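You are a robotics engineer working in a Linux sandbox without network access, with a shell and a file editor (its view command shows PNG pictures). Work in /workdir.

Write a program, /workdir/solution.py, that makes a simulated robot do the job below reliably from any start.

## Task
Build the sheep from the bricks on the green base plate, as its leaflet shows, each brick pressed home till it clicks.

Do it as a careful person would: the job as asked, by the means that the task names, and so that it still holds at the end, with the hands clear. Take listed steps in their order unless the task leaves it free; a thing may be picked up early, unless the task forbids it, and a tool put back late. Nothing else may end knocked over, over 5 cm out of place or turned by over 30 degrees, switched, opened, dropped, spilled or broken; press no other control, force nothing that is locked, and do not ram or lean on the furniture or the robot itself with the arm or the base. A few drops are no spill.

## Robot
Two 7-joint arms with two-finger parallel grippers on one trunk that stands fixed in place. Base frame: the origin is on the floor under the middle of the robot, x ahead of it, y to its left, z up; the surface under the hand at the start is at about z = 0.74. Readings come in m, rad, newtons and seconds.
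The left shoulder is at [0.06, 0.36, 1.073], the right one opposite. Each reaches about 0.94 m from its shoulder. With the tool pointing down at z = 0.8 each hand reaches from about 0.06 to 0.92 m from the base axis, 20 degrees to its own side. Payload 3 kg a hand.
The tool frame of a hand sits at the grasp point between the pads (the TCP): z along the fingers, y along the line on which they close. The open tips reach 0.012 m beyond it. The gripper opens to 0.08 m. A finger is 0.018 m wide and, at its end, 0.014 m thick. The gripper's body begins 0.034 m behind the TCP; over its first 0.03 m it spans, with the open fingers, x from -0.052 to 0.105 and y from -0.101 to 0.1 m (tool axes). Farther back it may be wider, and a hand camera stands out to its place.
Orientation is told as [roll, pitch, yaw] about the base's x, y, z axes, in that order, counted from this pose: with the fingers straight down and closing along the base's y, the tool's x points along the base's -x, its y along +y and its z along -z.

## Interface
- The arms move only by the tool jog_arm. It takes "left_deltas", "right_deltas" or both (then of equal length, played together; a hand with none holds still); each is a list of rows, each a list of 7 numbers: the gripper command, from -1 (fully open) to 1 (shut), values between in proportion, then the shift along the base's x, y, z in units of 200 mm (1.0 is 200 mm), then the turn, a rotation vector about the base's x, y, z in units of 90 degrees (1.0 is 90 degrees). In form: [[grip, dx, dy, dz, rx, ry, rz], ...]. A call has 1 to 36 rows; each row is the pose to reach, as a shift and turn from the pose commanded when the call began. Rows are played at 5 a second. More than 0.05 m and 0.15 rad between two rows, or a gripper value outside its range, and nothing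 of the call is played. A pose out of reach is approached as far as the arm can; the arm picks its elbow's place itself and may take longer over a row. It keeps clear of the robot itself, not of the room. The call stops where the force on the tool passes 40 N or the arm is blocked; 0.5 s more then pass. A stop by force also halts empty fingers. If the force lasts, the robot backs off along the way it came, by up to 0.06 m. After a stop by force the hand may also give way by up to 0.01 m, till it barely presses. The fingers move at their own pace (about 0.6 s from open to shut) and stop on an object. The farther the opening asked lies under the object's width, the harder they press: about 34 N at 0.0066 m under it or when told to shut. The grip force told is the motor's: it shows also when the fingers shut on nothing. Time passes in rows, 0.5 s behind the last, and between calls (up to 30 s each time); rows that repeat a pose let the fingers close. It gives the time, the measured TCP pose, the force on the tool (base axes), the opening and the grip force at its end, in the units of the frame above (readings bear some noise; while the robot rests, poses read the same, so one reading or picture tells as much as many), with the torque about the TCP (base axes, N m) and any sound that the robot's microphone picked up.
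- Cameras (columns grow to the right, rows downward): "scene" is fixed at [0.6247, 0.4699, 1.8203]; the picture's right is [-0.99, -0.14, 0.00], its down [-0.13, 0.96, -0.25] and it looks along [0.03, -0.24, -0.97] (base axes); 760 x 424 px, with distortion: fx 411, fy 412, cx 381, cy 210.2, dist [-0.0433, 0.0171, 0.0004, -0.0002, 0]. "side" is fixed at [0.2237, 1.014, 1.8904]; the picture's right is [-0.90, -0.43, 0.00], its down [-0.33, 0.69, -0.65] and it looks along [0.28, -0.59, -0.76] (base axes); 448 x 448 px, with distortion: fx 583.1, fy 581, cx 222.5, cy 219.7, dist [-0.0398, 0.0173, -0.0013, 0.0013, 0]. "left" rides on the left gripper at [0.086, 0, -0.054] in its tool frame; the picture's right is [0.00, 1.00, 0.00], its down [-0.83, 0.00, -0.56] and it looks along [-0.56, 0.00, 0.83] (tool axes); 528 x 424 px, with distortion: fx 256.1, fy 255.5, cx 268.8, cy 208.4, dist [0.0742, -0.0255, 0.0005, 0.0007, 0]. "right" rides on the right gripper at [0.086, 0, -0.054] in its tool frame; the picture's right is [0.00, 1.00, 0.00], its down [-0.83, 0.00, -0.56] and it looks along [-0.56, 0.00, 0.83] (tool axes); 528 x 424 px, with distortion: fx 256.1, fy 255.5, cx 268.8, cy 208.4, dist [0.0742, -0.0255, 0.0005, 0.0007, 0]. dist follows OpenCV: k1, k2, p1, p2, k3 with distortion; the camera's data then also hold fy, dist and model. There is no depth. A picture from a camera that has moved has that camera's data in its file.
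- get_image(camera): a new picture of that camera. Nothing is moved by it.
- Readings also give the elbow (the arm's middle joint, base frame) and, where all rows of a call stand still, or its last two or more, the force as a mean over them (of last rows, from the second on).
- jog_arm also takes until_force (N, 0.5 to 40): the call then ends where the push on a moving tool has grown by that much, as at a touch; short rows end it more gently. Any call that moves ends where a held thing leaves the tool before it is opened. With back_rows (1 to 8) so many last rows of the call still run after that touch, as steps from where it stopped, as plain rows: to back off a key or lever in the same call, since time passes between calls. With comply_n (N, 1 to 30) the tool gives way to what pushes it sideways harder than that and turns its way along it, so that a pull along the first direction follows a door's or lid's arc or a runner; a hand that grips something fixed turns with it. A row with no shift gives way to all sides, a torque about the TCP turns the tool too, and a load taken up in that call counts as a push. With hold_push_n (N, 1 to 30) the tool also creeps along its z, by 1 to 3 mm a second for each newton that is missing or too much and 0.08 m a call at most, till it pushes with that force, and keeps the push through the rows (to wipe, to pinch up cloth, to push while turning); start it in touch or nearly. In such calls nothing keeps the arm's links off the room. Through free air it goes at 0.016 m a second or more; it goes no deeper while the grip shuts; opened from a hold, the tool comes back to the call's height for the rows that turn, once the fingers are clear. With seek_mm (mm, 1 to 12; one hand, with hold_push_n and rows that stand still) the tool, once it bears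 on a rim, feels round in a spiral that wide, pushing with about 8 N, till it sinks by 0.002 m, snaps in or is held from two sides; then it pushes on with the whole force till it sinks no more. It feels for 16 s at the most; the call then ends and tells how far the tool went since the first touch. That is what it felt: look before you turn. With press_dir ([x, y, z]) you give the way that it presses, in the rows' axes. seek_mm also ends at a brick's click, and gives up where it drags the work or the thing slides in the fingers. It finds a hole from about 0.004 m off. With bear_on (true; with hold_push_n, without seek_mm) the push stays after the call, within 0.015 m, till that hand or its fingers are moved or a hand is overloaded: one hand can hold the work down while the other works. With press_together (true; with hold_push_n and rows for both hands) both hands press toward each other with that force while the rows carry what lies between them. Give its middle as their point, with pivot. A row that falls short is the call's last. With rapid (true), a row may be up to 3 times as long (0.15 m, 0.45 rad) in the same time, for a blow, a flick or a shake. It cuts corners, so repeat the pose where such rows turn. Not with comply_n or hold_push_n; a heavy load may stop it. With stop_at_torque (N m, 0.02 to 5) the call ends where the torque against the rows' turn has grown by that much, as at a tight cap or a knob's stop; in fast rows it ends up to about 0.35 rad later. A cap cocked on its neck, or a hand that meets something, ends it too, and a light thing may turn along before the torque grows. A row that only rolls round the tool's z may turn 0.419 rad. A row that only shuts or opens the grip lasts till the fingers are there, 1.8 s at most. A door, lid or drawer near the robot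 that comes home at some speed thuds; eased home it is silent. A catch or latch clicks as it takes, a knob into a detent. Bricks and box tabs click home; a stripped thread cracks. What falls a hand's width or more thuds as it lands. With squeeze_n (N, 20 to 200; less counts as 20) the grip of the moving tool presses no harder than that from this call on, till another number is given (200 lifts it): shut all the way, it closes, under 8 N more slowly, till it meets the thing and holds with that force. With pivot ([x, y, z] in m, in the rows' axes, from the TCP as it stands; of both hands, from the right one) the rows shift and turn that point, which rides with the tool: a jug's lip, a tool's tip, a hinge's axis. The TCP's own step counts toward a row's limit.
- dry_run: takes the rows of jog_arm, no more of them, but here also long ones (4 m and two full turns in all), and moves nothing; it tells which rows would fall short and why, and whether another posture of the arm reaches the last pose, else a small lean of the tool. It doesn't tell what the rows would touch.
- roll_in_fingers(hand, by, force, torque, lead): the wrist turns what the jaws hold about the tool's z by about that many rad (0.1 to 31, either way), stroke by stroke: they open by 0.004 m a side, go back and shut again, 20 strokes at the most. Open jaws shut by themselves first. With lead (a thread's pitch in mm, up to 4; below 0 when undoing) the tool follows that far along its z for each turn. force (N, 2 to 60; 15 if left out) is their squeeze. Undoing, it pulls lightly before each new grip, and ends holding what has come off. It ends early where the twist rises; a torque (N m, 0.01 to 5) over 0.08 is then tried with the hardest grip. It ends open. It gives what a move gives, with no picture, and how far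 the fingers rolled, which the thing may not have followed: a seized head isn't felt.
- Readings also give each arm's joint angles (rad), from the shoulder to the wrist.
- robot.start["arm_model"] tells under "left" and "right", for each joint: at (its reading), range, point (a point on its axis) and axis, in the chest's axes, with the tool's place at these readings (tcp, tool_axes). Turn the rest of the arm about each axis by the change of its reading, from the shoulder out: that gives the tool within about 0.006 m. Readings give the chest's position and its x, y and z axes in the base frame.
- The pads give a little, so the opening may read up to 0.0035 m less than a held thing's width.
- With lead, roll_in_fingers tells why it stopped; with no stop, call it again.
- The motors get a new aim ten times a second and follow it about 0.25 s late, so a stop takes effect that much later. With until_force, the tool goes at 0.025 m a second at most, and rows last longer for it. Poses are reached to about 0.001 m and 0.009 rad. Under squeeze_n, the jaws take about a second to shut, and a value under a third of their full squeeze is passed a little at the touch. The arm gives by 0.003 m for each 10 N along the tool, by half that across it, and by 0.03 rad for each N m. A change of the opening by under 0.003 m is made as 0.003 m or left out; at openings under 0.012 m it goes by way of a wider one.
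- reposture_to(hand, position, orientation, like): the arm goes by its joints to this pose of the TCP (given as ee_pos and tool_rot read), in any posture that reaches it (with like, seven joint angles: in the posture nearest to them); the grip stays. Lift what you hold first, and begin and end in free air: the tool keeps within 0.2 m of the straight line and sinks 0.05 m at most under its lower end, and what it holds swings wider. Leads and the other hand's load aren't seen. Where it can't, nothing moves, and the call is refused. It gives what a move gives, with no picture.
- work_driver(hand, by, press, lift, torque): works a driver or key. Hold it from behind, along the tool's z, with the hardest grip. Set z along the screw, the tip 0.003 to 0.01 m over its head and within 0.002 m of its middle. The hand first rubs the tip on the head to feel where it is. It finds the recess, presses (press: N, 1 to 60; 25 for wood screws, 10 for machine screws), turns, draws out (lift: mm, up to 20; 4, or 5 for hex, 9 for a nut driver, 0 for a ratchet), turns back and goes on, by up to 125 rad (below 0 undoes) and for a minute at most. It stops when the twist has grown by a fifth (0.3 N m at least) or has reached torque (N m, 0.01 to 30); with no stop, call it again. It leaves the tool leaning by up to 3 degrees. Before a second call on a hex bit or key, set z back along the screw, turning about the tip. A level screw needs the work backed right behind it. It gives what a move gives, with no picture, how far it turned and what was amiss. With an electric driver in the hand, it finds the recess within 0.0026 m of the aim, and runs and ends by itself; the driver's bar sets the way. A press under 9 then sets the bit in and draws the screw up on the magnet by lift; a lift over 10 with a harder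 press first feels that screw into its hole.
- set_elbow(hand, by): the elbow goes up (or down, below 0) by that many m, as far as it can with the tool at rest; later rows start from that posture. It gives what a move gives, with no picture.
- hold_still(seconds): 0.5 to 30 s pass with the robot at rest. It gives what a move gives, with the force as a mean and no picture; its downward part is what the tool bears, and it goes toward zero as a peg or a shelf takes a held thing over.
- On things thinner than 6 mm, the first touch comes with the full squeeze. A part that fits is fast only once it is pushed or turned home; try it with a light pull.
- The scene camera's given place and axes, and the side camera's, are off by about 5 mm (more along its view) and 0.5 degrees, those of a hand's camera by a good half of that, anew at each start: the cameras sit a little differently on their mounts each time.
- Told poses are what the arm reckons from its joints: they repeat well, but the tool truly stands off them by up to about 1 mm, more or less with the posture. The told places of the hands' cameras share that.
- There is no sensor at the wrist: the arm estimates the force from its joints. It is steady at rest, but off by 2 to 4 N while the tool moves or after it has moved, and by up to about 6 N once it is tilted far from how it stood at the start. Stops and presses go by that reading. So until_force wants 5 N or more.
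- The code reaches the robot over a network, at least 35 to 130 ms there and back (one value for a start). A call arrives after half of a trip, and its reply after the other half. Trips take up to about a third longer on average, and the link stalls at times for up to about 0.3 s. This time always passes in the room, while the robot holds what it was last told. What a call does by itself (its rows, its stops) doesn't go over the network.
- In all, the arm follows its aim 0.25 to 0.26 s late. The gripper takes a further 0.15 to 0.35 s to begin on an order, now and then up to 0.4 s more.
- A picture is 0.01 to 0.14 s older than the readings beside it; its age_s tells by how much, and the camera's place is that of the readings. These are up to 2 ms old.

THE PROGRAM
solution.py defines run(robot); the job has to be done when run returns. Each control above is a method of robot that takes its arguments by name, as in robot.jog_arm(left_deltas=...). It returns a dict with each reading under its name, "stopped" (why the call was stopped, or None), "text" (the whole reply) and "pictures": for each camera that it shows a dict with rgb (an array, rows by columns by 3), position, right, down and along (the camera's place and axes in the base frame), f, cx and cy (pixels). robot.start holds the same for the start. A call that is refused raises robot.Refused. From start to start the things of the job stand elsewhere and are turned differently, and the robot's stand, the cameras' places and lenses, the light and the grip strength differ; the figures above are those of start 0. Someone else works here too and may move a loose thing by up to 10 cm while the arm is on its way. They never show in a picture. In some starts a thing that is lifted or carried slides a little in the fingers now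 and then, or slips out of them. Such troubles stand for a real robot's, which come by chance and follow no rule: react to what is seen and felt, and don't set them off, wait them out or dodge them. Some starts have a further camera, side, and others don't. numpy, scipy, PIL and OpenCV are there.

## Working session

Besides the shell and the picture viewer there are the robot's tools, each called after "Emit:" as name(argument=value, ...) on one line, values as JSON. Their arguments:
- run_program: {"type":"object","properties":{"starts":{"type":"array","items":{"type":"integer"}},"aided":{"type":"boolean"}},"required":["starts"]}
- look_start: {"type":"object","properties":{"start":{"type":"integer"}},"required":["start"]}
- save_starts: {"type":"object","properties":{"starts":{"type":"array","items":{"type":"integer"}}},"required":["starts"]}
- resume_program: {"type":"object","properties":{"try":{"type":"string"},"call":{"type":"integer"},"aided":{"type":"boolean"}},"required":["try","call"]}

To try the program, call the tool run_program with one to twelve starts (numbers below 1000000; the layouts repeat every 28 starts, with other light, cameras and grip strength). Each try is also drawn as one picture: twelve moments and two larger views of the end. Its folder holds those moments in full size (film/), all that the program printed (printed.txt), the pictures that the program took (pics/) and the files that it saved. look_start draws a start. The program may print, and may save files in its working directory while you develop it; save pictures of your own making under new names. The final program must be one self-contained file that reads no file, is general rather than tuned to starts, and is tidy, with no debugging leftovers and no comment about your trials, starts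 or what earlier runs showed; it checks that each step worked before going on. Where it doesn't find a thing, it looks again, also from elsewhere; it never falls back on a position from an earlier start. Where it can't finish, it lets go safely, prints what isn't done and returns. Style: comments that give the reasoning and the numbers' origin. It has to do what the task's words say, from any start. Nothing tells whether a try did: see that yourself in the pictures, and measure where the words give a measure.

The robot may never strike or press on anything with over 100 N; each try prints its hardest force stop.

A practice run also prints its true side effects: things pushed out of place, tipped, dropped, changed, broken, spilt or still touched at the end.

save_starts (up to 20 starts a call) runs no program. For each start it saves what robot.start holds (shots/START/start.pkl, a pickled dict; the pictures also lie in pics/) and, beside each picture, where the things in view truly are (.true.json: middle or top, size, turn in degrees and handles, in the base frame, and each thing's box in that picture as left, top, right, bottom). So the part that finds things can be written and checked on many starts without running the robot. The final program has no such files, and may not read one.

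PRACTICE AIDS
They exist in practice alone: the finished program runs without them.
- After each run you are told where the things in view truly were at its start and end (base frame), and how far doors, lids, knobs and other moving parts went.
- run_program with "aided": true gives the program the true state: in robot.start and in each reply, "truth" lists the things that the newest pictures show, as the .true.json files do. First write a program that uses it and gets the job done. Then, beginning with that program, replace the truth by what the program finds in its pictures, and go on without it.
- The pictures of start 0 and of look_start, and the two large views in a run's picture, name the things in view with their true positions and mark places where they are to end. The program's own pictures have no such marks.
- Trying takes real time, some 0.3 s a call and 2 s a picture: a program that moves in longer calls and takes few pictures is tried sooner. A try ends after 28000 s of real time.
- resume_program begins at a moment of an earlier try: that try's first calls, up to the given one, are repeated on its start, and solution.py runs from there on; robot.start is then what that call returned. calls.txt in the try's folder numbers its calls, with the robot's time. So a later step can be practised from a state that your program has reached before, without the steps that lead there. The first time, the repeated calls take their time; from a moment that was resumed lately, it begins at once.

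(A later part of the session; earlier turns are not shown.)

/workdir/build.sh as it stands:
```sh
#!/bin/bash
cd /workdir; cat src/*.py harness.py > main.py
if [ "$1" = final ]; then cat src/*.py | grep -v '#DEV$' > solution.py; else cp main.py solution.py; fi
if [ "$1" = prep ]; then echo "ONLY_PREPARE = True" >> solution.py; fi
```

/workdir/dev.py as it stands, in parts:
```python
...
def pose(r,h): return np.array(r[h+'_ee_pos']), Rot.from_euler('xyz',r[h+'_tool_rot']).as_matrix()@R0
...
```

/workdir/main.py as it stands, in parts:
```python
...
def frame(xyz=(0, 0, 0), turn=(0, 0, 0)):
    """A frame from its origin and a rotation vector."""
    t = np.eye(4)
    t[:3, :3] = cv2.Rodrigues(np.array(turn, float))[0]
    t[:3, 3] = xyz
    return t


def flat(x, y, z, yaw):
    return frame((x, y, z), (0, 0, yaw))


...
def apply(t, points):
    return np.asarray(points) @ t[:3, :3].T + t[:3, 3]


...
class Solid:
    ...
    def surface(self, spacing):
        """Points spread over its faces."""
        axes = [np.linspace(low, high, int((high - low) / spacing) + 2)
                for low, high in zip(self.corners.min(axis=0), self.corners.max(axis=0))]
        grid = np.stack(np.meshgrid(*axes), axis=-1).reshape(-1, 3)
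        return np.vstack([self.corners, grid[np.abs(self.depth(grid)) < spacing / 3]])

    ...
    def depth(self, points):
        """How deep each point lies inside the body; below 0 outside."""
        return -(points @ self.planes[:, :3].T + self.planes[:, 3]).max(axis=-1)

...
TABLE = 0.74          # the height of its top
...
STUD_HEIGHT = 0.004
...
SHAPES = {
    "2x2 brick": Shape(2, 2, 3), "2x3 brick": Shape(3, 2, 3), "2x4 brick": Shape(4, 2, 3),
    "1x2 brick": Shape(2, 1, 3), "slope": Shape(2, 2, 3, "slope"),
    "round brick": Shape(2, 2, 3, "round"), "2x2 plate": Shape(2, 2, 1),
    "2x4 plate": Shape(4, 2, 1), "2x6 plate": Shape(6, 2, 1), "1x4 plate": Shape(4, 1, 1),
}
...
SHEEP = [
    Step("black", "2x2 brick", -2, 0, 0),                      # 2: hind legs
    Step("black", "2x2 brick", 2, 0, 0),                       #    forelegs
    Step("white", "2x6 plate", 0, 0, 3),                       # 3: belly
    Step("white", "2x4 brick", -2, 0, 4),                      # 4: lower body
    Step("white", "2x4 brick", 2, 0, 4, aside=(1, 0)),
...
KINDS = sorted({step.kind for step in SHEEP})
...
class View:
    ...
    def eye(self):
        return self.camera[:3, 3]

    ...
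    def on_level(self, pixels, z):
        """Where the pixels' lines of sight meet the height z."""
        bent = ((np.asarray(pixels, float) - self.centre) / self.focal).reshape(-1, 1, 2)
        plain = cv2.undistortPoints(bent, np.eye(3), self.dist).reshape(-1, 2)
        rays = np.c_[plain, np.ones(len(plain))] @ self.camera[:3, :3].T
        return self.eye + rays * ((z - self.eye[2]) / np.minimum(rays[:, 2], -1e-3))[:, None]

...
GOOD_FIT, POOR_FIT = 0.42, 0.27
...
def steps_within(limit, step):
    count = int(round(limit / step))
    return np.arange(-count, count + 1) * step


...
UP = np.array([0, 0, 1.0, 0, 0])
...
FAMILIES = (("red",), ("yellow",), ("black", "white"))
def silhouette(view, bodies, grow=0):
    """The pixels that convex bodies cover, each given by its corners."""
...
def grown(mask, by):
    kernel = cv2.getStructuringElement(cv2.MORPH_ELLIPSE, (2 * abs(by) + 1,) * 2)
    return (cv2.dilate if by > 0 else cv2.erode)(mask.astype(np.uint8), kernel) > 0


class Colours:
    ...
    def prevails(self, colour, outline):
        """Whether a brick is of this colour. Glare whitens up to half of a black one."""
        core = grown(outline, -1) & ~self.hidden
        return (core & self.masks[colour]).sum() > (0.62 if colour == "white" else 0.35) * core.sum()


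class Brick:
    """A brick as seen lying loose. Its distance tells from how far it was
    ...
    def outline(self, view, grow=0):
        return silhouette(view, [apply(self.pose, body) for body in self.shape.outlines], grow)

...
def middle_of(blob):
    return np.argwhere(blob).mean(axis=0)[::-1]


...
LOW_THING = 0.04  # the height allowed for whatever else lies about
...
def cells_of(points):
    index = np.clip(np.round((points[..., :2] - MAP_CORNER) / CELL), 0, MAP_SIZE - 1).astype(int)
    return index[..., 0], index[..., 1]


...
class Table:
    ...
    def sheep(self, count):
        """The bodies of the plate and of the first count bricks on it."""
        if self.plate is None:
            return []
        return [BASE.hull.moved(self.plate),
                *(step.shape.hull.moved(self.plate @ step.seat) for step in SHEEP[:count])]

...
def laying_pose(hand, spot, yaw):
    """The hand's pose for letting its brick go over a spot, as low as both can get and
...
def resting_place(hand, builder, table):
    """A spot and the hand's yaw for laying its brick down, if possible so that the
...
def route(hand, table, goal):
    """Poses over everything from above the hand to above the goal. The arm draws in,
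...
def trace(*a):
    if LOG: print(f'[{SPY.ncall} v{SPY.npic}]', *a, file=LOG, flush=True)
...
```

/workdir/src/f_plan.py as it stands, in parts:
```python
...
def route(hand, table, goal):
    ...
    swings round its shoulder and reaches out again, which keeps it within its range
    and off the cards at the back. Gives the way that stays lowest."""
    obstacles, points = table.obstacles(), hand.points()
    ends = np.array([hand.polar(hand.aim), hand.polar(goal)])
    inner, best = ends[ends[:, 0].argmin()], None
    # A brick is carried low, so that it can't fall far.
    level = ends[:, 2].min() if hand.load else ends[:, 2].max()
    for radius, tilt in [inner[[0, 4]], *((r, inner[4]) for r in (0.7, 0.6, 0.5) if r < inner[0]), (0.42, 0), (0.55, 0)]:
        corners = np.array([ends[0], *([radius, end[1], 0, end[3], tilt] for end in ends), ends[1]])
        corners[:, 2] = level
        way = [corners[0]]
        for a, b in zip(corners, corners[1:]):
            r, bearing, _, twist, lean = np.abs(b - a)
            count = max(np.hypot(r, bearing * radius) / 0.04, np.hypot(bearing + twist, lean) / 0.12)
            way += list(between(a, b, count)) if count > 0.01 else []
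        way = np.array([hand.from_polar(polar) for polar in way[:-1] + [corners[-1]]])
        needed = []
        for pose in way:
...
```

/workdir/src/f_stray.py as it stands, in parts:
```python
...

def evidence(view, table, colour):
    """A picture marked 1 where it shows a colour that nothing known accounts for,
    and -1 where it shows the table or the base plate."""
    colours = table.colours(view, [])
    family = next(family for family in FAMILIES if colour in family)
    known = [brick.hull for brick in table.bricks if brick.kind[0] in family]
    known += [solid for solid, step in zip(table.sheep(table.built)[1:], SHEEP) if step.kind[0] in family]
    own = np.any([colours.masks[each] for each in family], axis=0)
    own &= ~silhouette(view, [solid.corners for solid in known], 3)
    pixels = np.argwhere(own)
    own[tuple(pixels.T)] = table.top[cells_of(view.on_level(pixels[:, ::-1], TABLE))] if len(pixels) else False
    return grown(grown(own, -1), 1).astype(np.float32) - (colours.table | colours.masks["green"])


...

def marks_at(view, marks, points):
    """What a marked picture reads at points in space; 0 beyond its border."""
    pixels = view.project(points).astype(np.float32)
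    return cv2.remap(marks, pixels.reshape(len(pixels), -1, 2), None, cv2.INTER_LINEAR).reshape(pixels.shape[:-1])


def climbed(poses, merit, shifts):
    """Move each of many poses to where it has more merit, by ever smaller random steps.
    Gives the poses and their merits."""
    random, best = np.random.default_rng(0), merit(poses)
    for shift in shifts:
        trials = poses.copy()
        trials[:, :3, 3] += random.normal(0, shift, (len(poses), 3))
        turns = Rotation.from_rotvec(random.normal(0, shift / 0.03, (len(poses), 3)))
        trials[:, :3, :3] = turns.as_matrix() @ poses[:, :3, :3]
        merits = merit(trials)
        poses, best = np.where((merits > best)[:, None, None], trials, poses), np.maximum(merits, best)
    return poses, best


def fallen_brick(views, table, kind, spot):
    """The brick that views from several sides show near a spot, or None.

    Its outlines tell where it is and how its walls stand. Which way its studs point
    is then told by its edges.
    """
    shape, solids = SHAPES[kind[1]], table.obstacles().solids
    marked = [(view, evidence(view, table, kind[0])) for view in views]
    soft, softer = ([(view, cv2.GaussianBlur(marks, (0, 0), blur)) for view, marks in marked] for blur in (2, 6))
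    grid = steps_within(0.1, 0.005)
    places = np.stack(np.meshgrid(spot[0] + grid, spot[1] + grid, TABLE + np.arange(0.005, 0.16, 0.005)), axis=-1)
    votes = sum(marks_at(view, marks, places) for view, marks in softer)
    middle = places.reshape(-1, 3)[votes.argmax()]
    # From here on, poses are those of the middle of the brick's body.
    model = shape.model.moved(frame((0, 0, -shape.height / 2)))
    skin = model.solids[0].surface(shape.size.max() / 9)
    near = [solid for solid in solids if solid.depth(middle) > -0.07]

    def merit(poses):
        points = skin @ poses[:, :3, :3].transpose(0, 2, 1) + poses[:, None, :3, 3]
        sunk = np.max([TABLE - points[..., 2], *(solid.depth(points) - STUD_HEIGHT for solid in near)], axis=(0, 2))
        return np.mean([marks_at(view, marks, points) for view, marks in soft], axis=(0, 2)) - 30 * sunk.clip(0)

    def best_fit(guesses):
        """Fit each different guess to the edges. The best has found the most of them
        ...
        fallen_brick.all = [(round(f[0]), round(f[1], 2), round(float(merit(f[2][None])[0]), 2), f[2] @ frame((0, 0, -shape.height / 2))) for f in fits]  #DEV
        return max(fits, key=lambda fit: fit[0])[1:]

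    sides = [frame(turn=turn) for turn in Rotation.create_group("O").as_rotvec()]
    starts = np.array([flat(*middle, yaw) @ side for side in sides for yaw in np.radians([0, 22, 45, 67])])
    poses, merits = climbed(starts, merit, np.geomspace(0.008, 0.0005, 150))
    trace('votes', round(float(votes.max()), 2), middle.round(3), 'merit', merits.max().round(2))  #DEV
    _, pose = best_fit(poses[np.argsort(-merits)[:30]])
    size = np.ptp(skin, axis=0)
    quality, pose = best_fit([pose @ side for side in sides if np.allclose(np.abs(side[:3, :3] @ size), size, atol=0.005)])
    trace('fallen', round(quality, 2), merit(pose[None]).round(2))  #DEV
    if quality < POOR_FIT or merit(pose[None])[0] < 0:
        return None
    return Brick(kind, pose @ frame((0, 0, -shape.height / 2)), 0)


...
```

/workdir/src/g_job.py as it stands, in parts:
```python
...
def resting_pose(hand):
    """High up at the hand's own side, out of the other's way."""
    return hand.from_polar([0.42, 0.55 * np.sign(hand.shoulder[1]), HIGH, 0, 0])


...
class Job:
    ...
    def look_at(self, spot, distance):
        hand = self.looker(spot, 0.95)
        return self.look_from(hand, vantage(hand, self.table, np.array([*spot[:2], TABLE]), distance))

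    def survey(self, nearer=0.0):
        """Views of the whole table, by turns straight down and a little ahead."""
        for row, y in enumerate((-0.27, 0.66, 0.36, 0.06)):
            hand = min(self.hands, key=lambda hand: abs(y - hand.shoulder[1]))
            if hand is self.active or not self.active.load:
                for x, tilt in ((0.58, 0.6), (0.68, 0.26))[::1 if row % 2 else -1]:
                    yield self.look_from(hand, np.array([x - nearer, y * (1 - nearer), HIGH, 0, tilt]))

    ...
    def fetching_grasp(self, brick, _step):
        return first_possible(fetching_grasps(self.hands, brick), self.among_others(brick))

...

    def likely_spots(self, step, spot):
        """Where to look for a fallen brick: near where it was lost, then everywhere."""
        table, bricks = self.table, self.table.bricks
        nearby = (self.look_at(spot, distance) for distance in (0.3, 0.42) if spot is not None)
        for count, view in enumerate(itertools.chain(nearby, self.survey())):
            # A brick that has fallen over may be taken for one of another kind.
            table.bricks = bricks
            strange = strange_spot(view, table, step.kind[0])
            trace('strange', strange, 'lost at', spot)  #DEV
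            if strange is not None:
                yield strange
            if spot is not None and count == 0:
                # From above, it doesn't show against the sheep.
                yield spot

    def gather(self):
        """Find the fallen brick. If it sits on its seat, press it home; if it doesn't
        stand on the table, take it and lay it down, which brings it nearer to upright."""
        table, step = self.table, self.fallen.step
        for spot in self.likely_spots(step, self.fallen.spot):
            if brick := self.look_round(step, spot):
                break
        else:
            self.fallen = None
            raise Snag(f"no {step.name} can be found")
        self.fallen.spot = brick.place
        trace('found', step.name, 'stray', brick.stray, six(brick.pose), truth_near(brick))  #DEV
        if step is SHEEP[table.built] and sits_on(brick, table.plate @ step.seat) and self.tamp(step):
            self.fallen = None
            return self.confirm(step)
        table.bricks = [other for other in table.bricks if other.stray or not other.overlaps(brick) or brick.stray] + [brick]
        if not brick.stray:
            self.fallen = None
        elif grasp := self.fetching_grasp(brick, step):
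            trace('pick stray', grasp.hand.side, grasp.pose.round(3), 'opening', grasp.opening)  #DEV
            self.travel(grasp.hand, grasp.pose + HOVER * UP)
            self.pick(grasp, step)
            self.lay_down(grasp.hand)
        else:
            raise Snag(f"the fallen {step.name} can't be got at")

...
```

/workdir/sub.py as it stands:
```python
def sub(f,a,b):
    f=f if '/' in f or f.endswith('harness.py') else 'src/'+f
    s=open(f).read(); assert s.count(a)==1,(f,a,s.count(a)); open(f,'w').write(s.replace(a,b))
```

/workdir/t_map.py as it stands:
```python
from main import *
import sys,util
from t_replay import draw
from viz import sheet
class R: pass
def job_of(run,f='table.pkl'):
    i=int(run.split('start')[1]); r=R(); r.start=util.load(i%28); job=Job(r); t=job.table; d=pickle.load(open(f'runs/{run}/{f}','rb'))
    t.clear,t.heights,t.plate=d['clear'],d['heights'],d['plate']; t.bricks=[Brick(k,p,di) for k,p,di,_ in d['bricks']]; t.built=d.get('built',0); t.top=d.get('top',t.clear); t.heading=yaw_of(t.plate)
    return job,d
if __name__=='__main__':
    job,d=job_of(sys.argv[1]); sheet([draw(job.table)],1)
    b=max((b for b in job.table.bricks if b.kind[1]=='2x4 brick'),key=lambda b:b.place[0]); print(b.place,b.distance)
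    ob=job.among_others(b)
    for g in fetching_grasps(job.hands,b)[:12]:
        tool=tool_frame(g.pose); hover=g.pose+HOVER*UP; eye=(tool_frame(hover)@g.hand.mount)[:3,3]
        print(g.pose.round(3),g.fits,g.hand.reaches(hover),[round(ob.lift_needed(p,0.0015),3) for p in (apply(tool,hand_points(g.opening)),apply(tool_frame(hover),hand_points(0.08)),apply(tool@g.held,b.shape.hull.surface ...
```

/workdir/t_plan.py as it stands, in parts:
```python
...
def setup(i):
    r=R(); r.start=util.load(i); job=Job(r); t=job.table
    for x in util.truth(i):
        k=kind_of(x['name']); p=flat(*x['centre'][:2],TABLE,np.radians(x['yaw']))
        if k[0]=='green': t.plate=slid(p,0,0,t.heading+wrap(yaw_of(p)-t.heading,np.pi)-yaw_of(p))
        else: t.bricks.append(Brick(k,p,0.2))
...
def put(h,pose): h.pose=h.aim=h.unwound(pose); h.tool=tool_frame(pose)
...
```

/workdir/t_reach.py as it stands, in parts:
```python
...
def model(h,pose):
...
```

```bash
cd /workdir && cat > /tmp/e.py <<'EOF'
import sys; sys.path.insert(0,'/workdir')
from sub import sub
sub('f_plan.py','''        corners = np.array([ends[0], *([radius, end[1], 0, end[3], tilt] for end in ends), ends[1]])
''','''        corners = np.array([ends[0], *([radius, end[1], 0, np.clip(end[3], -2.6, 2.6), tilt] for end in ends), ends[1]])
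''')
EOF
python /tmp/e.py; ./build.sh && python t_plan.py 11 19 2>&1 | cut -c1-200; python t_fall.py '022*/fall' 2>&1 | cut -c1-170 | tail -60
```

```text
11 H90 r52/0(2x3 brick) Y-19 top 0.16 1.8s
19 H177 room:l0/-0(ite slope) l15/0(2x2 brick) r25/0(2x2 plate) l45/-8(ack slope) Y-19 top 0.16 1.5s
022_start10/fall037.pkl white slope 5 true (0.006, 140) mine (140, array([-0., -1., -0.])) [(559, 0.81, 0.72, 140), (138, 0.4, 0.68, 14)] 2s
022_start10/fall045.pkl white slope 5 true (0.016, 90) mine (100, array([ 427., -619.,   63.])) [(13, 0.31, 0.46, 100), (3, 0.3, 0.46, 100)] 2s
022_start10/fall052.pkl white slope 5 true (0.016, 90) mine (100, array([ 437., -625.,   45.])) [(-8, 0.29, 0.5, 100), (-15, 0.28, 0.5, 100)] 2s
022_start10/fall059.pkl white slope 5 true (0.016, 90) mine (100, array([ 433., -622.,   55.])) [(-22, 0.28, 0.5, 100), (-26, 0.27, 0.5, 100)] 2s
022_start10/fall066.pkl white slope 5 true (0.016, 90) mine (100, array([ 440., -624.,   57.])) [(-12, 0.29, 0.49, 100), (-14, 0.28, 0.49, 100)] 2s
022_start10/fall073.pkl white slope 5 true (0.016, 90) mine None [(-59, 0.23, 0.54, 116), (-73, 0.23, 0.57, 114)] 2s
022_start10/fall078.pkl white slope 5 true (0.016, 90) mine (100, array([ 415., -618.,   50.])) [(-6, 0.29, 0.51, 100), (-16, 0.28, 0.5, 101)] 2s
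022_start10/fall085.pkl white slope 5 true (0.016, 90) mine None [(-42, 0.25, 0.51, 100), (-60, 0.24, 0.51, 100)] 2s
022_start10/fall090.pkl white slope 5 true (0.016, 90) mine (102, array([ 414., -619.,   48.])) [(31, 0.33, 0.52, 102), (23, 0.32, 0.52, 102)] 2s
022_start10/fall100.pkl white 1x2 brick 5 true (0.012, 0) mine (92, array([-223.,   79.,   -5.])) [(192, 0.52, 0.75, 92), (161, 0.47, 0.76, 89)] 1s
022_start10/fall107.pkl white 1x2 brick 5 true (0.012, 0) mine (0, array([-0., -0., -1.])) [(471, 0.76, 0.67, 0), (405, 0.76, 0.67, 180)] 1s
022_start10/fall119.pkl yellow round brick 5 true (0.022, 0) mine (95, array([ 1., -0., -2.])) [(59, 0.4, 0.83, 95), (39, 0.36, 0.82, 87)] 2s
022_start10/fall126.pkl yellow round brick 5 true (0.022, 0) mine (92, array([ 1.,  1., -2.])) [(30, 0.35, 0.82, 92), (30, 0.35, 0.82, 89)] 2s
022_start10/fall133.pkl yellow round brick 5 true (0.016, 90) mine (88, array([-0.,  0., -1.])) [(218, 0.61, 0.63, 88), (176, 0.58, 0.64, 92)] 1s
022_start10/fall140.pkl yellow round brick 5 true (0.012, 0) mine (109, array([-2.,  1., -4.])) [(61, 0.39, 0.46, 109), (-30, 0.26, 0.49, 79)] 1s
022_start10/fall147.pkl yellow round brick 5 true (0.012, 0) mine (100, array([-1., -0., -1.])) [(11, 0.32, 0.54, 100), (-15, 0.28, 0.56, 83)] 1s
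022_start10/fall154.pkl yellow round brick 5 true (0.016, 90) mine (89, array([ 0.,  1., -1.])) [(314, 0.71, 0.62, 89), (195, 0.57, 0.62, 91)] 1s
022_start10/fall166.pkl black 2x3 brick 5 true (0.012, 0) mine (0, array([-1.,  0., -1.])) [(791, 0.75, 0.56, 0), (624, 0.77, 0.55, 179)] 1s
022_start10/fall174.pkl white 2x4 brick 5 true (0.048, 0) mine None [(21, 0.32, -0.35, 119), (-136, 0.21, -0.35, 57)] 1s
022_start10/fall178.pkl white 2x4 brick 4 true (0.048, 0) mine (0, array([-0., -0., -0.])) [(728, 0.75, 0.21, 0), (455, 0.69, 0.2, 179)] 2s
022_start10/fall186.pkl white 2x4 brick 4 true (0.012, 180) mine (115, array([-1., -0.,  3.])) [(205, 0.47, 0.74, 115), (159, 0.42, 0.74, 66)] 1s
022_start12/fall047.pkl white 2x4 plate 5 true (0.005, 0) mine (0, array([-0., -0., -1.])) [(674, 0.63, 0.61, 0), (440, 0.61, 0.61, 179)] 1s
022_start12/fall060.pkl white 2x4 plate 5 true (0.005, 180) mine (180, array([-0.,  0., -0.])) [(518, 0.7, 0.71, 180), (418, 0.52, 0.71, 1)] 1s
022_start12/fall068.pkl white 2x2 brick 5 true (0.067, 0) mine (88, array([  3., 137., -51.])) [(-18, 0.29, 0.83, 88), (-53, 0.26, 0.85, 91)] 4s
022_start12/fall082.pkl red 2x2 plate 4 true (0.054, 28) mine (140, array([ 1.,  1., -3.])) [(99, 0.44, 0.8, 140), (47, 0.36, 0.79, 41)] 2s
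022_start12/fall097.pkl white 2x4 brick 5 true (0.044, 0) mine (91, array([ 19., 102., -29.])) [(93, 0.35, 0.4, 91), (12, 0.31, 0.4, 90)] 1s
022_start13/fall036.pkl white slope 5 true (0.006, 140) mine (140, array([-0.,  2., -0.])) [(487, 0.73, 0.72, 140), (324, 0.59, 0.46, 139)] 3s
022_start13/fall045.pkl white 2x4 brick 5 true (0.012, 0) mine (0, array([-0.,  3., -0.])) [(1117, 0.8, 0.73, 0), (784, 0.79, 0.72, 179)] 1s
022_start13/fall055.pkl black 2x3 brick 4 true (0.012, 180) mine (120, array([-0.,  3.,  4.])) [(32, 0.33, 0.52, 120), (-13, 0.29, 0.5, 65)] 1s
022_start26/fall032.pkl black slope 5 true (0.006, 140) mine (139, array([-1.,  0., -0.])) [(399, 0.66, 0.55, 139), (284, 0.56, 0.32, 139)] 2s
022_start26/fall040.pkl red 2x2 plate 5 true (0.016, 0) mine (87, array([-0., -0.,  2.])) [(29, 0.34, 0.74, 87), (25, 0.33, 0.73, 92)] 2s
022_start26/fall053.pkl white 2x4 plate 5 true (0.016, 3) mine (138, array([ 0.,  1., -4.])) [(75, 0.36, 0.73, 138), (33, 0.32, 0.7, 47)] 1s
022_start26/fall060.pkl white 2x4 plate 5 true (0.016, 3) mine (3, array([-0.,  1., -1.])) [(861, 0.74, 0.74, 3), (564, 0.72, 0.74, 177)] 1s
022_start26/fall075.pkl white 2x2 brick 5 true (0.022, 0) mine (0, array([-153., -239.,  -11.])) [(585, 0.71, 0.61, 0), (481, 0.73, 0.6, 179)] 2s
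022_start26/fall096.pkl black 2x3 brick 5 true (0.022, 180) mine None [(-70, 0.24, 0.66, 85), (-90, 0.22, 0.64, 95)] 2s
022_start26/fall101.pkl black 2x3 brick 5 true (0.022, 180) mine None [(-60, 0.25, 0.66, 118), (-83, 0.24, 0.64, 59)] 2s
```

```bash
cd /workdir && cat t_fall.py viz.py && python t_fall.py '022_start10/fall1[148][069]' -v | cut -c1-200
```

```text
from t_map import *
from t_replay import view_of
from viz import overlay,sheet
import glob,main
def case(f):
    run=f.split('/')[1]; job,d=job_of(run,f.split('/')[2]); V=[view_of(f'runs/{run}/v{n:03d}.pkl') for n in d['views']]
    T=[x for v,dd in V for x in dd['truth'] or [] if kind_of(x['name'])==d['kind']]
    T=[x for x in T if not any(np.linalg.norm(s.corners.mean(0)-x['centre'])<0.006 for s in job.table.obstacles().solids)]
    return job,d,[v for v,_ in V],min(T,key=lambda x:np.linalg.norm(x['centre'][:2]-d['spot'][:2])) if T else None
if __name__=='__main__':
  ims=[]; verbose='-v' in sys.argv
  for f in sorted(sum((glob.glob(f'runs/{a}*.pkl') for a in sys.argv[1:] if a!='-v'),[])):
    job,d,V,x=case(f); t0=time.time(); b=main._fallen_brick(V,job.table,d['kind'],d['spot'])
    tilt=lambda p: round(np.degrees(np.arccos(np.clip(p[2,2],-1,1))))
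    A=sorted(main._fallen_brick.all if hasattr(main._fallen_brick,'all') else main.fallen_brick.all,key=lambda a:-a[0])
    print(f[5:],*d['kind'],len(V),'true',x and (round(x['centre'][2]-TABLE,3),x['tilt']),'mine',b and (tilt(b.pose),x and ((b.place-x['centre'])*1000).round(0)),[(*a[:3],tilt(a[3])) for a in A[:6 if verbose else 2]],f'{time.time()-t0:.0f}s',flush=True)
    pose=b.pose if b else A[0][3] if A else flat(*d['spot'],0)
    row=[]
    for v in V[:5]:
        try: row.append(overlay(v,[(SHAPES[d['kind'][1]].model,pose)],size=190))
        except Exception: pass
    ims+=row+[np.zeros((192,192,3),np.uint8)]*(5-len(row))
  sheet(ims,5)
import numpy as np, cv2
import main as M
def overlay(view,items,pad=14,sc=4,size=None):
    P=[view.project(M.apply(p,view.edges_of(m,p)[:,:3])) for m,p in items]
    a=np.vstack(P); lo=np.maximum(a.min(0).astype(int)-pad,0); hi=np.minimum(a.max(0).astype(int)+pad,view.size)
    im=view.image[lo[1]:hi[1],lo[0]:hi[0]]
    if size: sc=size/max(im.shape[:2])
    im=cv2.resize((255*np.clip(im/255,0,1)**0.65).astype(np.uint8),None,fx=sc,fy=sc,interpolation=cv2.INTER_CUBIC)
    for k,p in enumerate(P):
        for u,v in ((p-lo+0.5)*sc-0.5): cv2.circle(im,(int(u*16),int(v*16)),12,[(255,0,0),(255,255,0),(0,255,255)][k%3],-1,cv2.LINE_AA,4)
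    im=im[::-1,::-1]
    if size: o=np.zeros((size+2,size+2,3),np.uint8); o[:im.shape[0],:im.shape[1]]=im; im=o
    return np.ascontiguousarray(im)
def sheet(ims,cols,name='pics/a.png'):
    ims=list(ims)
    while len(ims)%cols: ims.append(np.zeros_like(ims[0]))
    cv2.imwrite(name,np.vstack([np.hstack(ims[r:r+cols]) for r in range(0,len(ims),cols)])[:,:,::-1])
NAMES={'two-by-two brick':'2x2 brick','two-by-three brick':'2x3 brick','two-by-four brick':'2x4 brick','one-by-two brick':'1x2 brick','two-by-two sloped brick':'slope','round brick':'round brick','two-by-two building plate':'2x2 plate','two-by-four building plate':'2x4 plate','two-by-six building plate':'2x6 plate','one-by-four building plate':'1x4 plate','base plate':'10x6 base plate'}
def kind(n):
    c,r=n.split(' ',1); return (c,NAMES.get(r))
def tool_of(r,h):
    from scipy.spatial.transform import Rotation as Rot
    t=np.eye(4); t[:3,:3]=Rot.from_euler('xyz',r[h+'_tool_rot']).as_matrix()@np.diag([-1.,1,-1]); t[:3,3]=r[h+'_ee_pos']; return t
022_start10/fall119.pkl yellow round brick 5 true (0.022, 0) mine (95, array([ 1., -0., -2.])) [(59, 0.4, 0.83, 95), (39, 0.36, 0.82, 87)] 3s
022_start10/fall140.pkl yellow round brick 5 true (0.012, 0) mine (109, array([-2.,  1., -4.])) [(61, 0.39, 0.46, 109), (-30, 0.26, 0.49, 79)] 1s
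022_start10/fall186.pkl white 2x4 brick 4 true (0.012, 180) mine (115, array([-1., -0.,  3.])) [(205, 0.47, 0.74, 115), (159, 0.42, 0.74, 66)] 1s
```

View /workdir/pics/a.png

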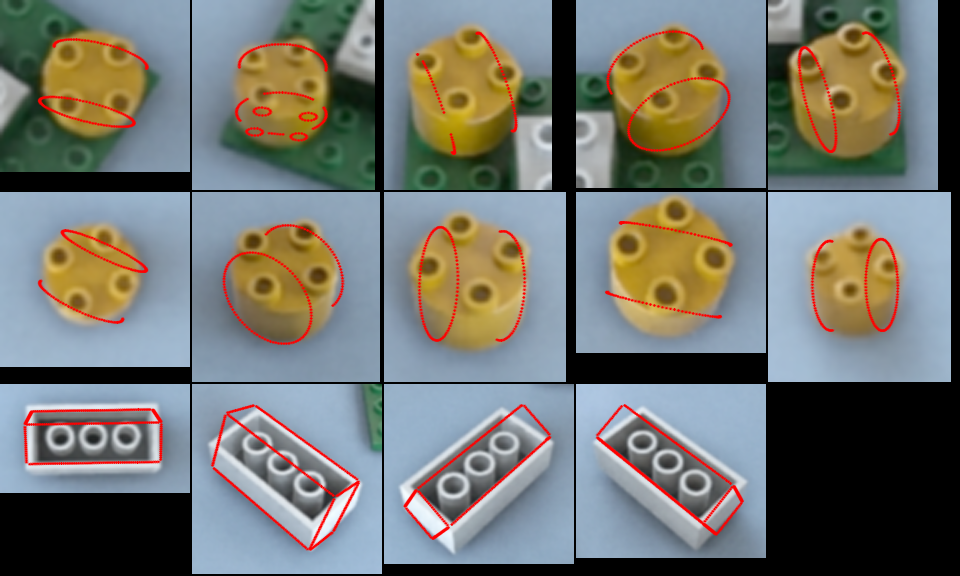

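```bash
cd /workdir && cat > /tmp/e.py <<'EOF'
import sys; sys.path.insert(0,'/workdir')
from sub import sub
sub('f_stray.py','''def climbed(''','''def patches(corners, count):
    """A convex body's surface cut into about so many patches: their middles, and
    their normals scaled by their shares of the whole."""
    hull, middles, normals = ConvexHull(corners), [], []
    for (a, b, c), plane in zip(corners[hull.simplices], hull.equations):
        share = np.linalg.norm(np.cross(b - a, c - a)) / 2 / hull.area
        # Multiples of these two numbers fill a square evenly; it is folded into a triangle.
        spread = (0.33 + np.arange(np.ceil(share * count))[:, None] * (0.75488, 0.56984)) % 1
        spread = np.where(spread.sum(axis=1, keepdims=True) > 1, 1 - spread, spread)
        middles += list(a + spread @ (b - a, c - a))
        normals += [plane[:3] * share / len(spread)] * len(spread)
    return np.array(middles), np.array(normals)


def climbed(''')
sub('f_stray.py','''    skin = model.solids[0].surface(shape.size.max() / 9)
''','''    skin, normals = patches(shape.hull.corners - (0, 0, shape.height / 2), 400)
''')
sub('f_stray.py','''        points = skin @ poses[:, :3, :3].transpose(0, 2, 1) + poses[:, None, :3, 3]
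        sunk = np.max([TABLE - points[..., 2], *(solid.depth(points) - STUD_HEIGHT for solid in near)], axis=(0, 2))
        return np.mean([marks_at(view, marks, points) for view, marks in soft], axis=(0, 2)) - 30 * sunk.clip(0)
''','''        """The marks within each pose's outlines; a perfect match gives about 1."""
        turns = poses[:, :3, :3].transpose(0, 2, 1)
        points, gain = skin @ turns + poses[:, None, :3, 3], 0
        for view, marks in soft:
            facing = np.abs(normals @ turns @ (view.eye - middle)) / np.linalg.norm(view.eye - middle)
            gain += 2 * (facing * marks_at(view, marks, points)).sum(axis=1) / len(views)
        some = points[:, ::3]
        sunk = np.max([TABLE - some[..., 2], *(solid.depth(some) - STUD_HEIGHT for solid in near)], axis=(0, 2))
        return gain - 30 * sunk.clip(0)
''')
sub('f_stray.py','size = np.ptp(skin, axis=0)','size = np.ptp(model.solids[0].corners, axis=0)')
EOF
python /tmp/e.py; ./build.sh && python t_fall.py '022*/fall' 2>&1 | cut -c5-170 | sed 's/array//; s/.pkl//'
```

```text
start10/fall037 white slope 5 true (0.006, 140) mine (140, ([-0., -1., -0.])) [(558, 0.81, 0.97, 140), (441, 0.72, 0.62, 140)] 2s
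start10/fall045 white slope 5 true (0.016, 90) mine None [(-50, 0.24, 0.66, 125), (-56, 0.24, 0.66, 69)] 2s
start10/fall052 white slope 5 true (0.016, 90) mine None [(-43, 0.25, 0.66, 109), (-46, 0.25, 0.66, 111)] 2s
start10/fall059 white slope 5 true (0.016, 90) mine None [(-38, 0.26, 0.68, 111), (-38, 0.26, 0.66, 111)] 2s
start10/fall066 white slope 5 true (0.016, 90) mine None [(-42, 0.25, 0.66, 110), (-47, 0.25, 0.59, 116)] 2s
start10/fall073 white slope 5 true (0.016, 90) mine None [(-40, 0.26, 0.67, 109), (-50, 0.24, 0.59, 115)] 2s
start10/fall078 white slope 5 true (0.016, 90) mine None [(-47, 0.24, 0.58, 113), (-53, 0.24, 0.6, 110)] 2s
start10/fall085 white slope 5 true (0.016, 90) mine None [(-53, 0.24, 0.58, 114), (-57, 0.24, 0.67, 110)] 2s
start10/fall090 white slope 5 true (0.016, 90) mine None [(-96, 0.19, 0.62, 169), (-100, 0.18, 0.68, 169)] 2s
start10/fall100 white 1x2 brick 5 true (0.012, 0) mine (91, ([-223.,   79.,   -5.])) [(193, 0.52, 0.93, 91), (171, 0.49, 0.89, 88)] 2s
start10/fall107 white 1x2 brick 5 true (0.012, 0) mine (0, ([-0., -0., -1.])) [(470, 0.76, 0.76, 0), (403, 0.76, 0.65, 179)] 2s
start10/fall119 yellow round brick 5 true (0.022, 0) mine (1, ([-0., -0., -1.])) [(298, 0.74, 0.94, 1), (167, 0.62, 0.91, 179)] 2s
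start10/fall126 yellow round brick 5 true (0.022, 0) mine (1, ([-0., -0., -1.])) [(290, 0.73, 0.94, 1), (181, 0.65, 0.9, 179)] 2s
start10/fall133 yellow round brick 5 true (0.016, 90) mine (88, ([-0.,  0., -1.])) [(217, 0.61, 0.7, 88), (174, 0.58, 0.62, 91)] 2s
start10/fall140 yellow round brick 5 true (0.012, 0) mine (0, ([-1.,  0., -1.])) [(381, 0.74, 0.8, 0), (274, 0.68, 0.67, 178)] 2s
start10/fall147 yellow round brick 5 true (0.012, 0) mine (1, ([-1., -0., -0.])) [(262, 0.61, 0.83, 1), (178, 0.55, 0.71, 179)] 2s
start10/fall154 yellow round brick 5 true (0.016, 90) mine (89, ([ 0.,  1., -1.])) [(315, 0.71, 0.71, 89), (193, 0.57, 0.66, 91)] 2s
start10/fall166 black 2x3 brick 5 true (0.012, 0) mine (0, ([-1.,  0., -1.])) [(791, 0.75, 0.86, 0), (624, 0.77, 0.75, 179)] 2s
start10/fall174 white 2x4 brick 5 true (0.048, 0) mine None [(63, 0.36, -0.03, 82), (-39, 0.27, -0.05, 97)] 1s
start10/fall178 white 2x4 brick 4 true (0.048, 0) mine (0, ([-0., -0., -0.])) [(727, 0.75, 0.25, 0), (455, 0.69, 0.25, 179)] 2s
start10/fall186 white 2x4 brick 4 true (0.012, 180) mine (171, ([-1.,  0., -0.])) [(419, 0.63, 1.02, 171), (299, 0.47, 1.04, 9)] 1s
start12/fall047 white 2x4 plate 5 true (0.005, 0) mine (0, ([-0., -0., -1.])) [(675, 0.63, 1.19, 0), (440, 0.61, 1.08, 179)] 2s
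start12/fall060 white 2x4 plate 5 true (0.005, 180) mine (180, ([-0.,  0., -0.])) [(518, 0.7, 1.25, 180), (418, 0.52, 1.26, 0)] 2s
start12/fall068 white 2x2 brick 5 true (0.067, 0) mine (178, ([  8., 137., -60.])) [(136, 0.42, 0.7, 178), (104, 0.37, 0.67, 10)] 2s
start12/fall082 red 2x2 plate 4 true (0.054, 28) mine (28, ([ 0.,  0., -0.])) [(322, 0.64, 1.04, 28), (245, 0.63, 1.03, 152)] 2s
start12/fall097 white 2x4 brick 5 true (0.044, 0) mine (91, ([ 19., 102., -29.])) [(93, 0.35, 0.54, 91), (15, 0.31, 0.5, 89)] 2s
start13/fall036 white slope 5 true (0.006, 140) mine (140, ([-0.,  2., -0.])) [(487, 0.73, 0.95, 140), (322, 0.59, 0.58, 139)] 2s
start13/fall045 white 2x4 brick 5 true (0.012, 0) mine (0, ([-0.,  3., -0.])) [(1117, 0.8, 1.03, 0), (784, 0.79, 0.92, 179)] 2s
start13/fall055 black 2x3 brick 4 true (0.012, 180) mine (179, ([ 0.,  4., -3.])) [(414, 0.69, 0.71, 179), (349, 0.54, 0.78, 1)] 1s
start26/fall032 black slope 5 true (0.006, 140) mine (139, ([-1.,  0., -0.])) [(400, 0.66, 0.78, 139), (283, 0.56, 0.44, 139)] 2s
start26/fall040 red 2x2 plate 5 true (0.016, 0) mine (0, ([-0., -0., -1.])) [(386, 0.7, 1.08, 0), (253, 0.68, 1.09, 180)] 2s
start26/fall053 white 2x4 plate 5 true (0.016, 3) mine (3, ([-0.,  1., -1.])) [(697, 0.65, 1.26, 3), (449, 0.63, 1.26, 177)] 2s
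start26/fall060 white 2x4 plate 5 true (0.016, 3) mine (3, ([-0.,  1., -1.])) [(861, 0.74, 1.27, 3), (565, 0.72, 1.26, 177)] 2s
start26/fall075 white 2x2 brick 5 true (0.022, 0) mine (0, ([-153., -239.,  -11.])) [(587, 0.71, 0.8, 0), (483, 0.73, 0.69, 179)] 2s
start26/fall096 black 2x3 brick 5 true (0.022, 180) mine (179, ([-0., -0., -0.])) [(408, 0.59, 0.74, 179), (332, 0.48, 0.72, 1)] 2s
start26/fall101 black 2x3 brick 5 true (0.022, 180) mine (179, ([-0., -0., -0.])) [(378, 0.58, 0.82, 179), (248, 0.44, 0.82, 1)] 2s
```

```bash
cd /workdir && python t_fall.py 022_start10/fall100 022_start10/fall174 022_start10/fall045 022_start12/fall068 022_start26/fall075 | cut -c1-60; python t_snag.py 022_start10 | sed -n 1,14p | cut -c1-170; grep -n 'strange' runs/022_start10/log.txt | head -5;  grep -n 'strange' runs/022_start12/log.txt | sed -n 3,5p; grep 'strange' runs/022_start26/log.txt | sed -n 4,8p
```

```text
022_start10/fall045.pkl white slope 5 true (0.016, 90) mine 
022_start10/fall100.pkl white 1x2 brick 5 true (0.012, 0) mi
022_start10/fall174.pkl white 2x4 brick 5 true (0.048, 0) mi
022_start12/fall068.pkl white 2x2 brick 5 true (0.067, 0) mi
022_start26/fall075.pkl white 2x2 brick 5 true (0.022, 0) mi
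121 ##### drop 0 white slope 
130 SNAG OOR, approached as far as the arm c [0.5, 0.78, 0.8] [0.0, 0.98, -2.37] q [-2.1, 1.4, 1.1, 2.2, -2.9, 0.8, -1.5]
130 lay down [ 0.5    0.78   0.759 -2.376 -0.003] 
148 SNAG begin 
172 found white slope stray True 370.27 657.20 754.77 | -921 2291 347 TRUE off [-0. -1. -0.] tilt 140 mine 140 
172 pick stray left [ 0.375  0.662  0.756 -2.375 -0.436] opening 0.04 
183 lay down [0.434 0.793 0.791 4.    1.484] stray 
185 SNAG OOR, approached as far as the arm c [0.41, 0.76, 0.8] [-0.0, 0.92, -2.29] q [-2.3, 1.2, 1.1, 2.4, -2.9, 0.8, -1.4]
185 lay down [0.434 0.793 0.791 4.    1.484] stray 
185 SNAG there is no way to get there 
185 lay down [0.434 0.793 0.791 4.    1.484] stray 
185 SNAG there is no way to get there 
185 lay down [0.434 0.793 0.791 4.    1.484] stray 
185 SNAG there is no way to get there 
95:[159 v32] strange [0.3782 0.6642 0.76  ] lost at [0.5    0.78   0.8714]
121:[201 v40] strange [0.8592 0.1847 0.76  ] lost at [0.6103 0.4156 0.7877]
128:[227 v47] strange [0.9446 0.1679 0.76  ] lost at [0.8845 0.1921 0.8188]
135:[253 v54] strange [0.9453 0.1681 0.76  ] lost at [0.8954 0.1855 0.8007]
142:[279 v61] strange [0.945  0.1678 0.76  ] lost at [0.8907 0.1887 0.8111]
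219:[396 v63] strange [0.5099 0.4496 0.76  ] lost at [0.5146 0.3088 0.8312]
295:[555 v78] strange [0.507  0.2954 0.76  ] lost at [0.5086 0.3021 0.8312]
377:[709 v92] strange [0.5106 0.4478 0.76  ] lost at [0.5212 0.3082 0.8312]
[330 v55] strange [0.6249 0.3161 0.76  ] lost at [0.6275 0.3175 0.7516]
[494 v70] strange [0.4835 0.1579 0.76  ] lost at [0.6331 0.3881 0.8056]
[656 v88] strange [0.577  0.3622 0.76  ] lost at [0.6115 0.3986 0.8056]
[672 v91] strange [0.5769 0.3622 0.76  ] lost at [0.6115 0.3986 0.8056]
```

View /workdir/pics/a.png

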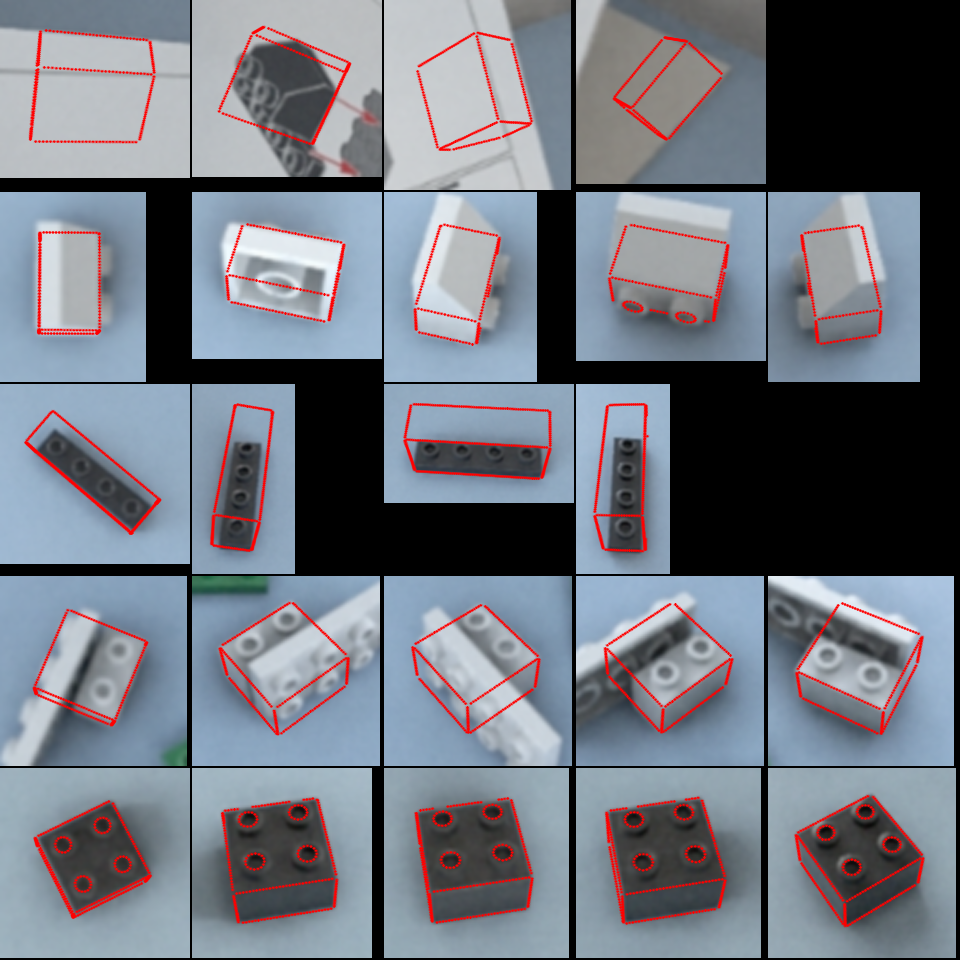

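```bash
cd /workdir && cat > /tmp/e.py <<'EOF'
import sys; sys.path.insert(0,'/workdir')
from sub import sub
s=open('/workdir/src/f_stray.py').read()
a=s.index('def evidence('); b=s.index('def marks_at(')
s=s[:a]+'''def evidence(view, table, colours, colour):
    """A picture marked 1 where it shows a colour that nothing known accounts for,
    and -1 where it shows the table or the base plate."""
    family = next(family for family in FAMILIES if colour in family)
    known = [brick.hull for brick in table.bricks if brick.kind[0] in family]
    known += [solid for solid, step in zip(table.sheep(table.built)[1:], SHEEP) if step.kind[0] in family]
    own = np.any([colours.masks[each] for each in family], axis=0)
    own &= ~silhouette(view, [solid.corners for solid in known], 3)
    pixels = np.argwhere(own)
    if len(pixels):
        # Whatever stands tall is a card, not a brick.
        cells = cells_of(view.on_level(pixels[:, ::-1], TABLE))
        own[tuple(pixels.T)] = table.heights[cells] <= TABLE + LOW_THING
    return grown(grown(own, -1), 1).astype(np.float32) - (colours.table | colours.masks["green"])


def strange_spots(view, table, kind):
    """Where a picture shows something unaccounted for that could be a brick of a kind."""
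    colours, size = table.colours(view, []), np.sort(SHAPES[kind[1]].size)
    count, labels = cv2.connectedComponents((evidence(view, table, colours, kind[0]) > 0).astype(np.uint8))
    for blob in (labels == k for k in range(1, count)):
        spot = view.on_level(middle_of(blob), TABLE + 0.02)[0]
        area = blob.sum() * (np.linalg.norm(spot - view.eye) / view.focal[0]) ** 2
        if (0.4 * size[0] * size[1] < area < 3 * size[1] * size[2] and colours.masks[kind[0]][blob].mean() > 0.3
                and grown(table.top, 8)[cells_of(spot)]):
            yield spot


'''+s[b:]
open('/workdir/src/f_stray.py','w').write(s)
sub('f_stray.py','''    marked = [(view, evidence(view, table, kind[0])) for view in views]
    soft, softer = ([(view, cv2.GaussianBlur(marks, (0, 0), blur)) for view, marks in marked] for blur in (2, 6))
    grid = steps_within(0.1, 0.005)
''','''    coloured = [(view, table.colours(view, [])) for view in views]
    marked = [(view, evidence(view, table, colours, kind[0])) for view, colours in coloured]
    soft, softer = ([(view, cv2.GaussianBlur(marks, (0, 0), blur)) for view, marks in marked] for blur in (2, 6))
    grid = steps_within(0.08, 0.005)
''')
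sub('f_stray.py','''    if quality < POOR_FIT or merit(pose[None])[0] < 0:
        return None
    return Brick(kind, pose @ frame((0, 0, -shape.height / 2)), 0)
''','''    brick = Brick(kind, pose @ frame((0, 0, -shape.height / 2)), 0)
    shown = any(colours.prevails(kind[0], brick.outline(view)) for view, colours in coloured)
    return brick if shown and quality > GOOD_FIT and merit(pose[None])[0] > 0 else None
''')
s=open('/workdir/src/g_job.py').read()
a=s.index('    def likely_spots('); b=s.index('    def gather(')
s=s[:a]+'''    def likely_spots(self, step, lost_at):
        """Where to look for a fallen brick: near where it was lost, then everywhere."""
        table, bricks, tried = self.table, self.table.bricks, []
        nearby = (self.look_at(lost_at, distance) for distance in (0.3, 0.42) if lost_at is not None)
        for view in itertools.chain(nearby, self.survey()):
            # A brick that has fallen over may be taken for one of another kind.
            table.bricks = bricks
            spots = list(strange_spots(view, table, step.kind))
            trace('strange', np.round(spots, 3).tolist(), 'lost at', lost_at)  #DEV
            if lost_at is not None:
                # From above, it doesn't show against the sheep.
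                spots = sorted(spots, key=lambda spot: np.linalg.norm(spot - lost_at)) + [table.plate[:3, 3]]
            for spot in spots:
                if all(np.linalg.norm((spot - other)[:2]) > 0.04 for other in tried):
                    tried.append(spot)
                    yield spot

'''+s[b:]
open('/workdir/src/g_job.py','w').write(s)
EOF
python /tmp/e.py; ./build.sh && python t_fall.py '022*/fall' 2>&1 | cut -c5-100 | sed 's/array//; s/.pkl//' | grep -v 'start10/fall0[4-9]' | awk '{print substr($0,1,88)}' | grep -E 'None|[0-9]{2,}\.,' ; cat > t_right.py <<'EOF'
# plan the righting of strays in all resting poses
from t_plan import *
def rest_on(shape,R,x,y):
    p=np.eye(4); p[:3,:3]=R; c=apply(p,shape.hull.corners); p[:3,3]=(x,y,TABLE-c[:,2].min()); return p
def stable(shape):
    out=[]; com=np.array([0,0,shape.height/2]); H=ConvexHull(shape.hull.corners); seen=[]
    P=shape.hull.planes
    for pl in P:
        q=com-pl[:3]*(com@pl[:3]+pl[3])
        on=shape.hull.corners[np.abs(shape.hull.corners@pl[:3]+pl[3])<1e-5]
        if shape.hull.depth(q[None])[0]>-1e-5 and np.ptp(on,axis=0).max()>0.01 and np.sort(np.linalg.svd(on-on.mean(0))[1])[1]>0.004:
            key=(round(pl[2],1),round(pl[0],1) if shape.form=='slope' else round(abs(pl[0]),1) if shape.form=='box' else 0)
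            if key not in seen: seen.append(key); out.append(pl[:3])
    return out
if __name__=='__main__':
  job=setup(12); t=job.table; t.bricks=[]; t.built=5; rng=np.random.default_rng(0)
  for kind in [k for k in KINDS if k not in (('black','2x2 brick'),('black','slope'))]:
    sh=SHAPES[kind[1]]; step=next(s for s in SHEEP if s.kind==kind); s=''
    for n in stable(sh):
        if n[2]<-0.99: continue
        R=Rotation.align_vectors([(0,0,-1)],[n])[0].as_matrix(); s+=f' |{np.degrees(np.arccos(np.clip(R[2,2],-1,1))):.0f}{"xy"[int(abs(n[1])>0.5)]}:'
        for x,y,yaw in ((0.45,0.55,0.3),(0.7,0.55,1.5),(0.75,0.1,-2),(0.42,0.12,2.5)):
            b=Brick(kind,rest_on(sh,flat(0,0,0,yaw)[:3,:3]@R,x,y),0); t.bricks=[b]; g=job.fetching_grasp(b,step)
            if not g: s+=' NO'; continue
            h=g.hand; put(h,g.pose); h.load,h.held,h.opening,h.asked_opening=step,g.held,g.width,0; t.bricks=[]
            try: pose,laid=laying_pose(h,*resting_place(h,job.builder,t)); route(h,t,pose+0.03*UP); s+=f' {np.degrees(g.pose[4]):.0f}>{np.degrees(pose[4]):.0f}={np.degrees(np.arccos(np.clip(laid.pose[2,2],-1,1))):.0f}'
            except Snag as e: s+=' '+str(e)[9:16]
            h.load=None; put(h,resting_pose(h))
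    print(kind[1],s,flush=True)
EOF
time python t_right.py
```

```text
start10/fall100 white 1x2 brick 5 true (0.012, 0) mine (91, ([-223.,   79.,   -5.])) [(
start10/fall174 white 2x4 brick 5 true (0.048, 0) mine None [(63, 0.36, -0.03, 82), (-39
start12/fall068 white 2x2 brick 5 true (0.067, 0) mine (178, ([  8., 137., -60.])) [(13
start12/fall097 white 2x4 brick 5 true (0.044, 0) mine None [(93, 0.35, 0.54, 91), (15, 
start26/fall075 white 2x2 brick 5 true (0.022, 0) mine None [(587, 0.71, 0.8, 0), (483, 
1x4 plate  |90x: -25>52=13 -25>52=13 -25>52=13 -25>52=13 |90y: -15>52=23 -25>52=13 -25>52=13 -25>52=13 |130y: -15>80=35 -25>80=25 -25>80=25 -25>80=25 |180x: -25>80=75 -25>80=75 -25>80=75 -25>80=75
2x3 brick  |90x: -15>52=23 -25>52=13 -25>52=13 -25>52=13 |90y: -15>52=23 -25>52=13 -25>52=13 -25>52=13 |130y: -15>80=35 -25>80=25 -25>80=25 -25>80=25 |180x: -25>80=75 -25>80=75 -25>80=75 -25>80=75
2x2 plate  |90x: -15>52=23 -25>52=13 -25>52=13 -25>52=13 |90y: -15>52=23 -25>52=13 -25>52=13 -25>52=13 |180x: -25>80=75 -25>80=75 -25>80=75 -25>80=75
1x2 brick  |90x: -15>52=23 -25>52=13 -25>52=13 -25>52=13 |130x: -15>80=35 -25>80=25 -25>80=25 -25>80=25 |90y: -15>52=23 -25>52=13 -25>52=13 -25>52=13 |180x: -25>80=75 -25>80=75 -25>80=75 -25>80=75
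2x2 brick  |90x: -15>52=23 -25>52=13 -25>52=13 -25>52=13 |130x: -15>80=35 -25>80=25 -25>80=25 -25>80=25 |90y: -15>52=23 -25>52=13 -25>52=13 -25>52=13 |130y: -15>80=35 -25>80=25 -25>80=25 -25>80=25 |180x: -25>80=75 -25>80=75 -25>80=75 -25>80=75
2x4 brick  |90x: -25>52=13 -25>52=13 -25>52=13 -25>52=13 |90y: -15>52=23 -25>52=13 -25>52=13 -25>52=13 |130y: -15>80=35 -25>80=25 -25>80=25 -25>80=25 |180x: -25>80=75 -25>80=75 -25>80=75 -25>80=75
2x4 plate  |90x: -25>52=13 -25>52=13 -25>52=13 -25>52=13 |90y: -15>52=23 -25>52=13 -25>52=13 -25>52=13 |180x: -25>80=75 -25>80=75 -25>80=75 -25>80=75
2x6 plate  |90x: -25>52=13 -25>52=13 -25>52=13 -25>52=13 |90y: 0>80=90 0>80=90 0>80=90 0>80=90 |180x: -25>80=75 -25>80=75 -25>80=75 -25>80=75
slope  |90x: -15>52=23 -25>52=13 -25>52=13 -25>52=13 |130x: -15>80=35 -25>80=25 -25>80=25 -25>80=25 |90y: -15>52=23 -25>52=13 -25>52=13 -25>52=13 |140x: -25>80=35 -25>80=35 -25>80=35 -15>80=45
round brick  |90x: -15>52=23 -25>52=13 -25>52=13 -25>52=13 |129x: -15>80=34 -25>80=24 -25>80=24 -25>80=24 |180x: -25>80=75 -25>80=75 -25>80=75 -25>80=75
real	0m31.079s
user	0m31.271s
sys	0m0.024s
```

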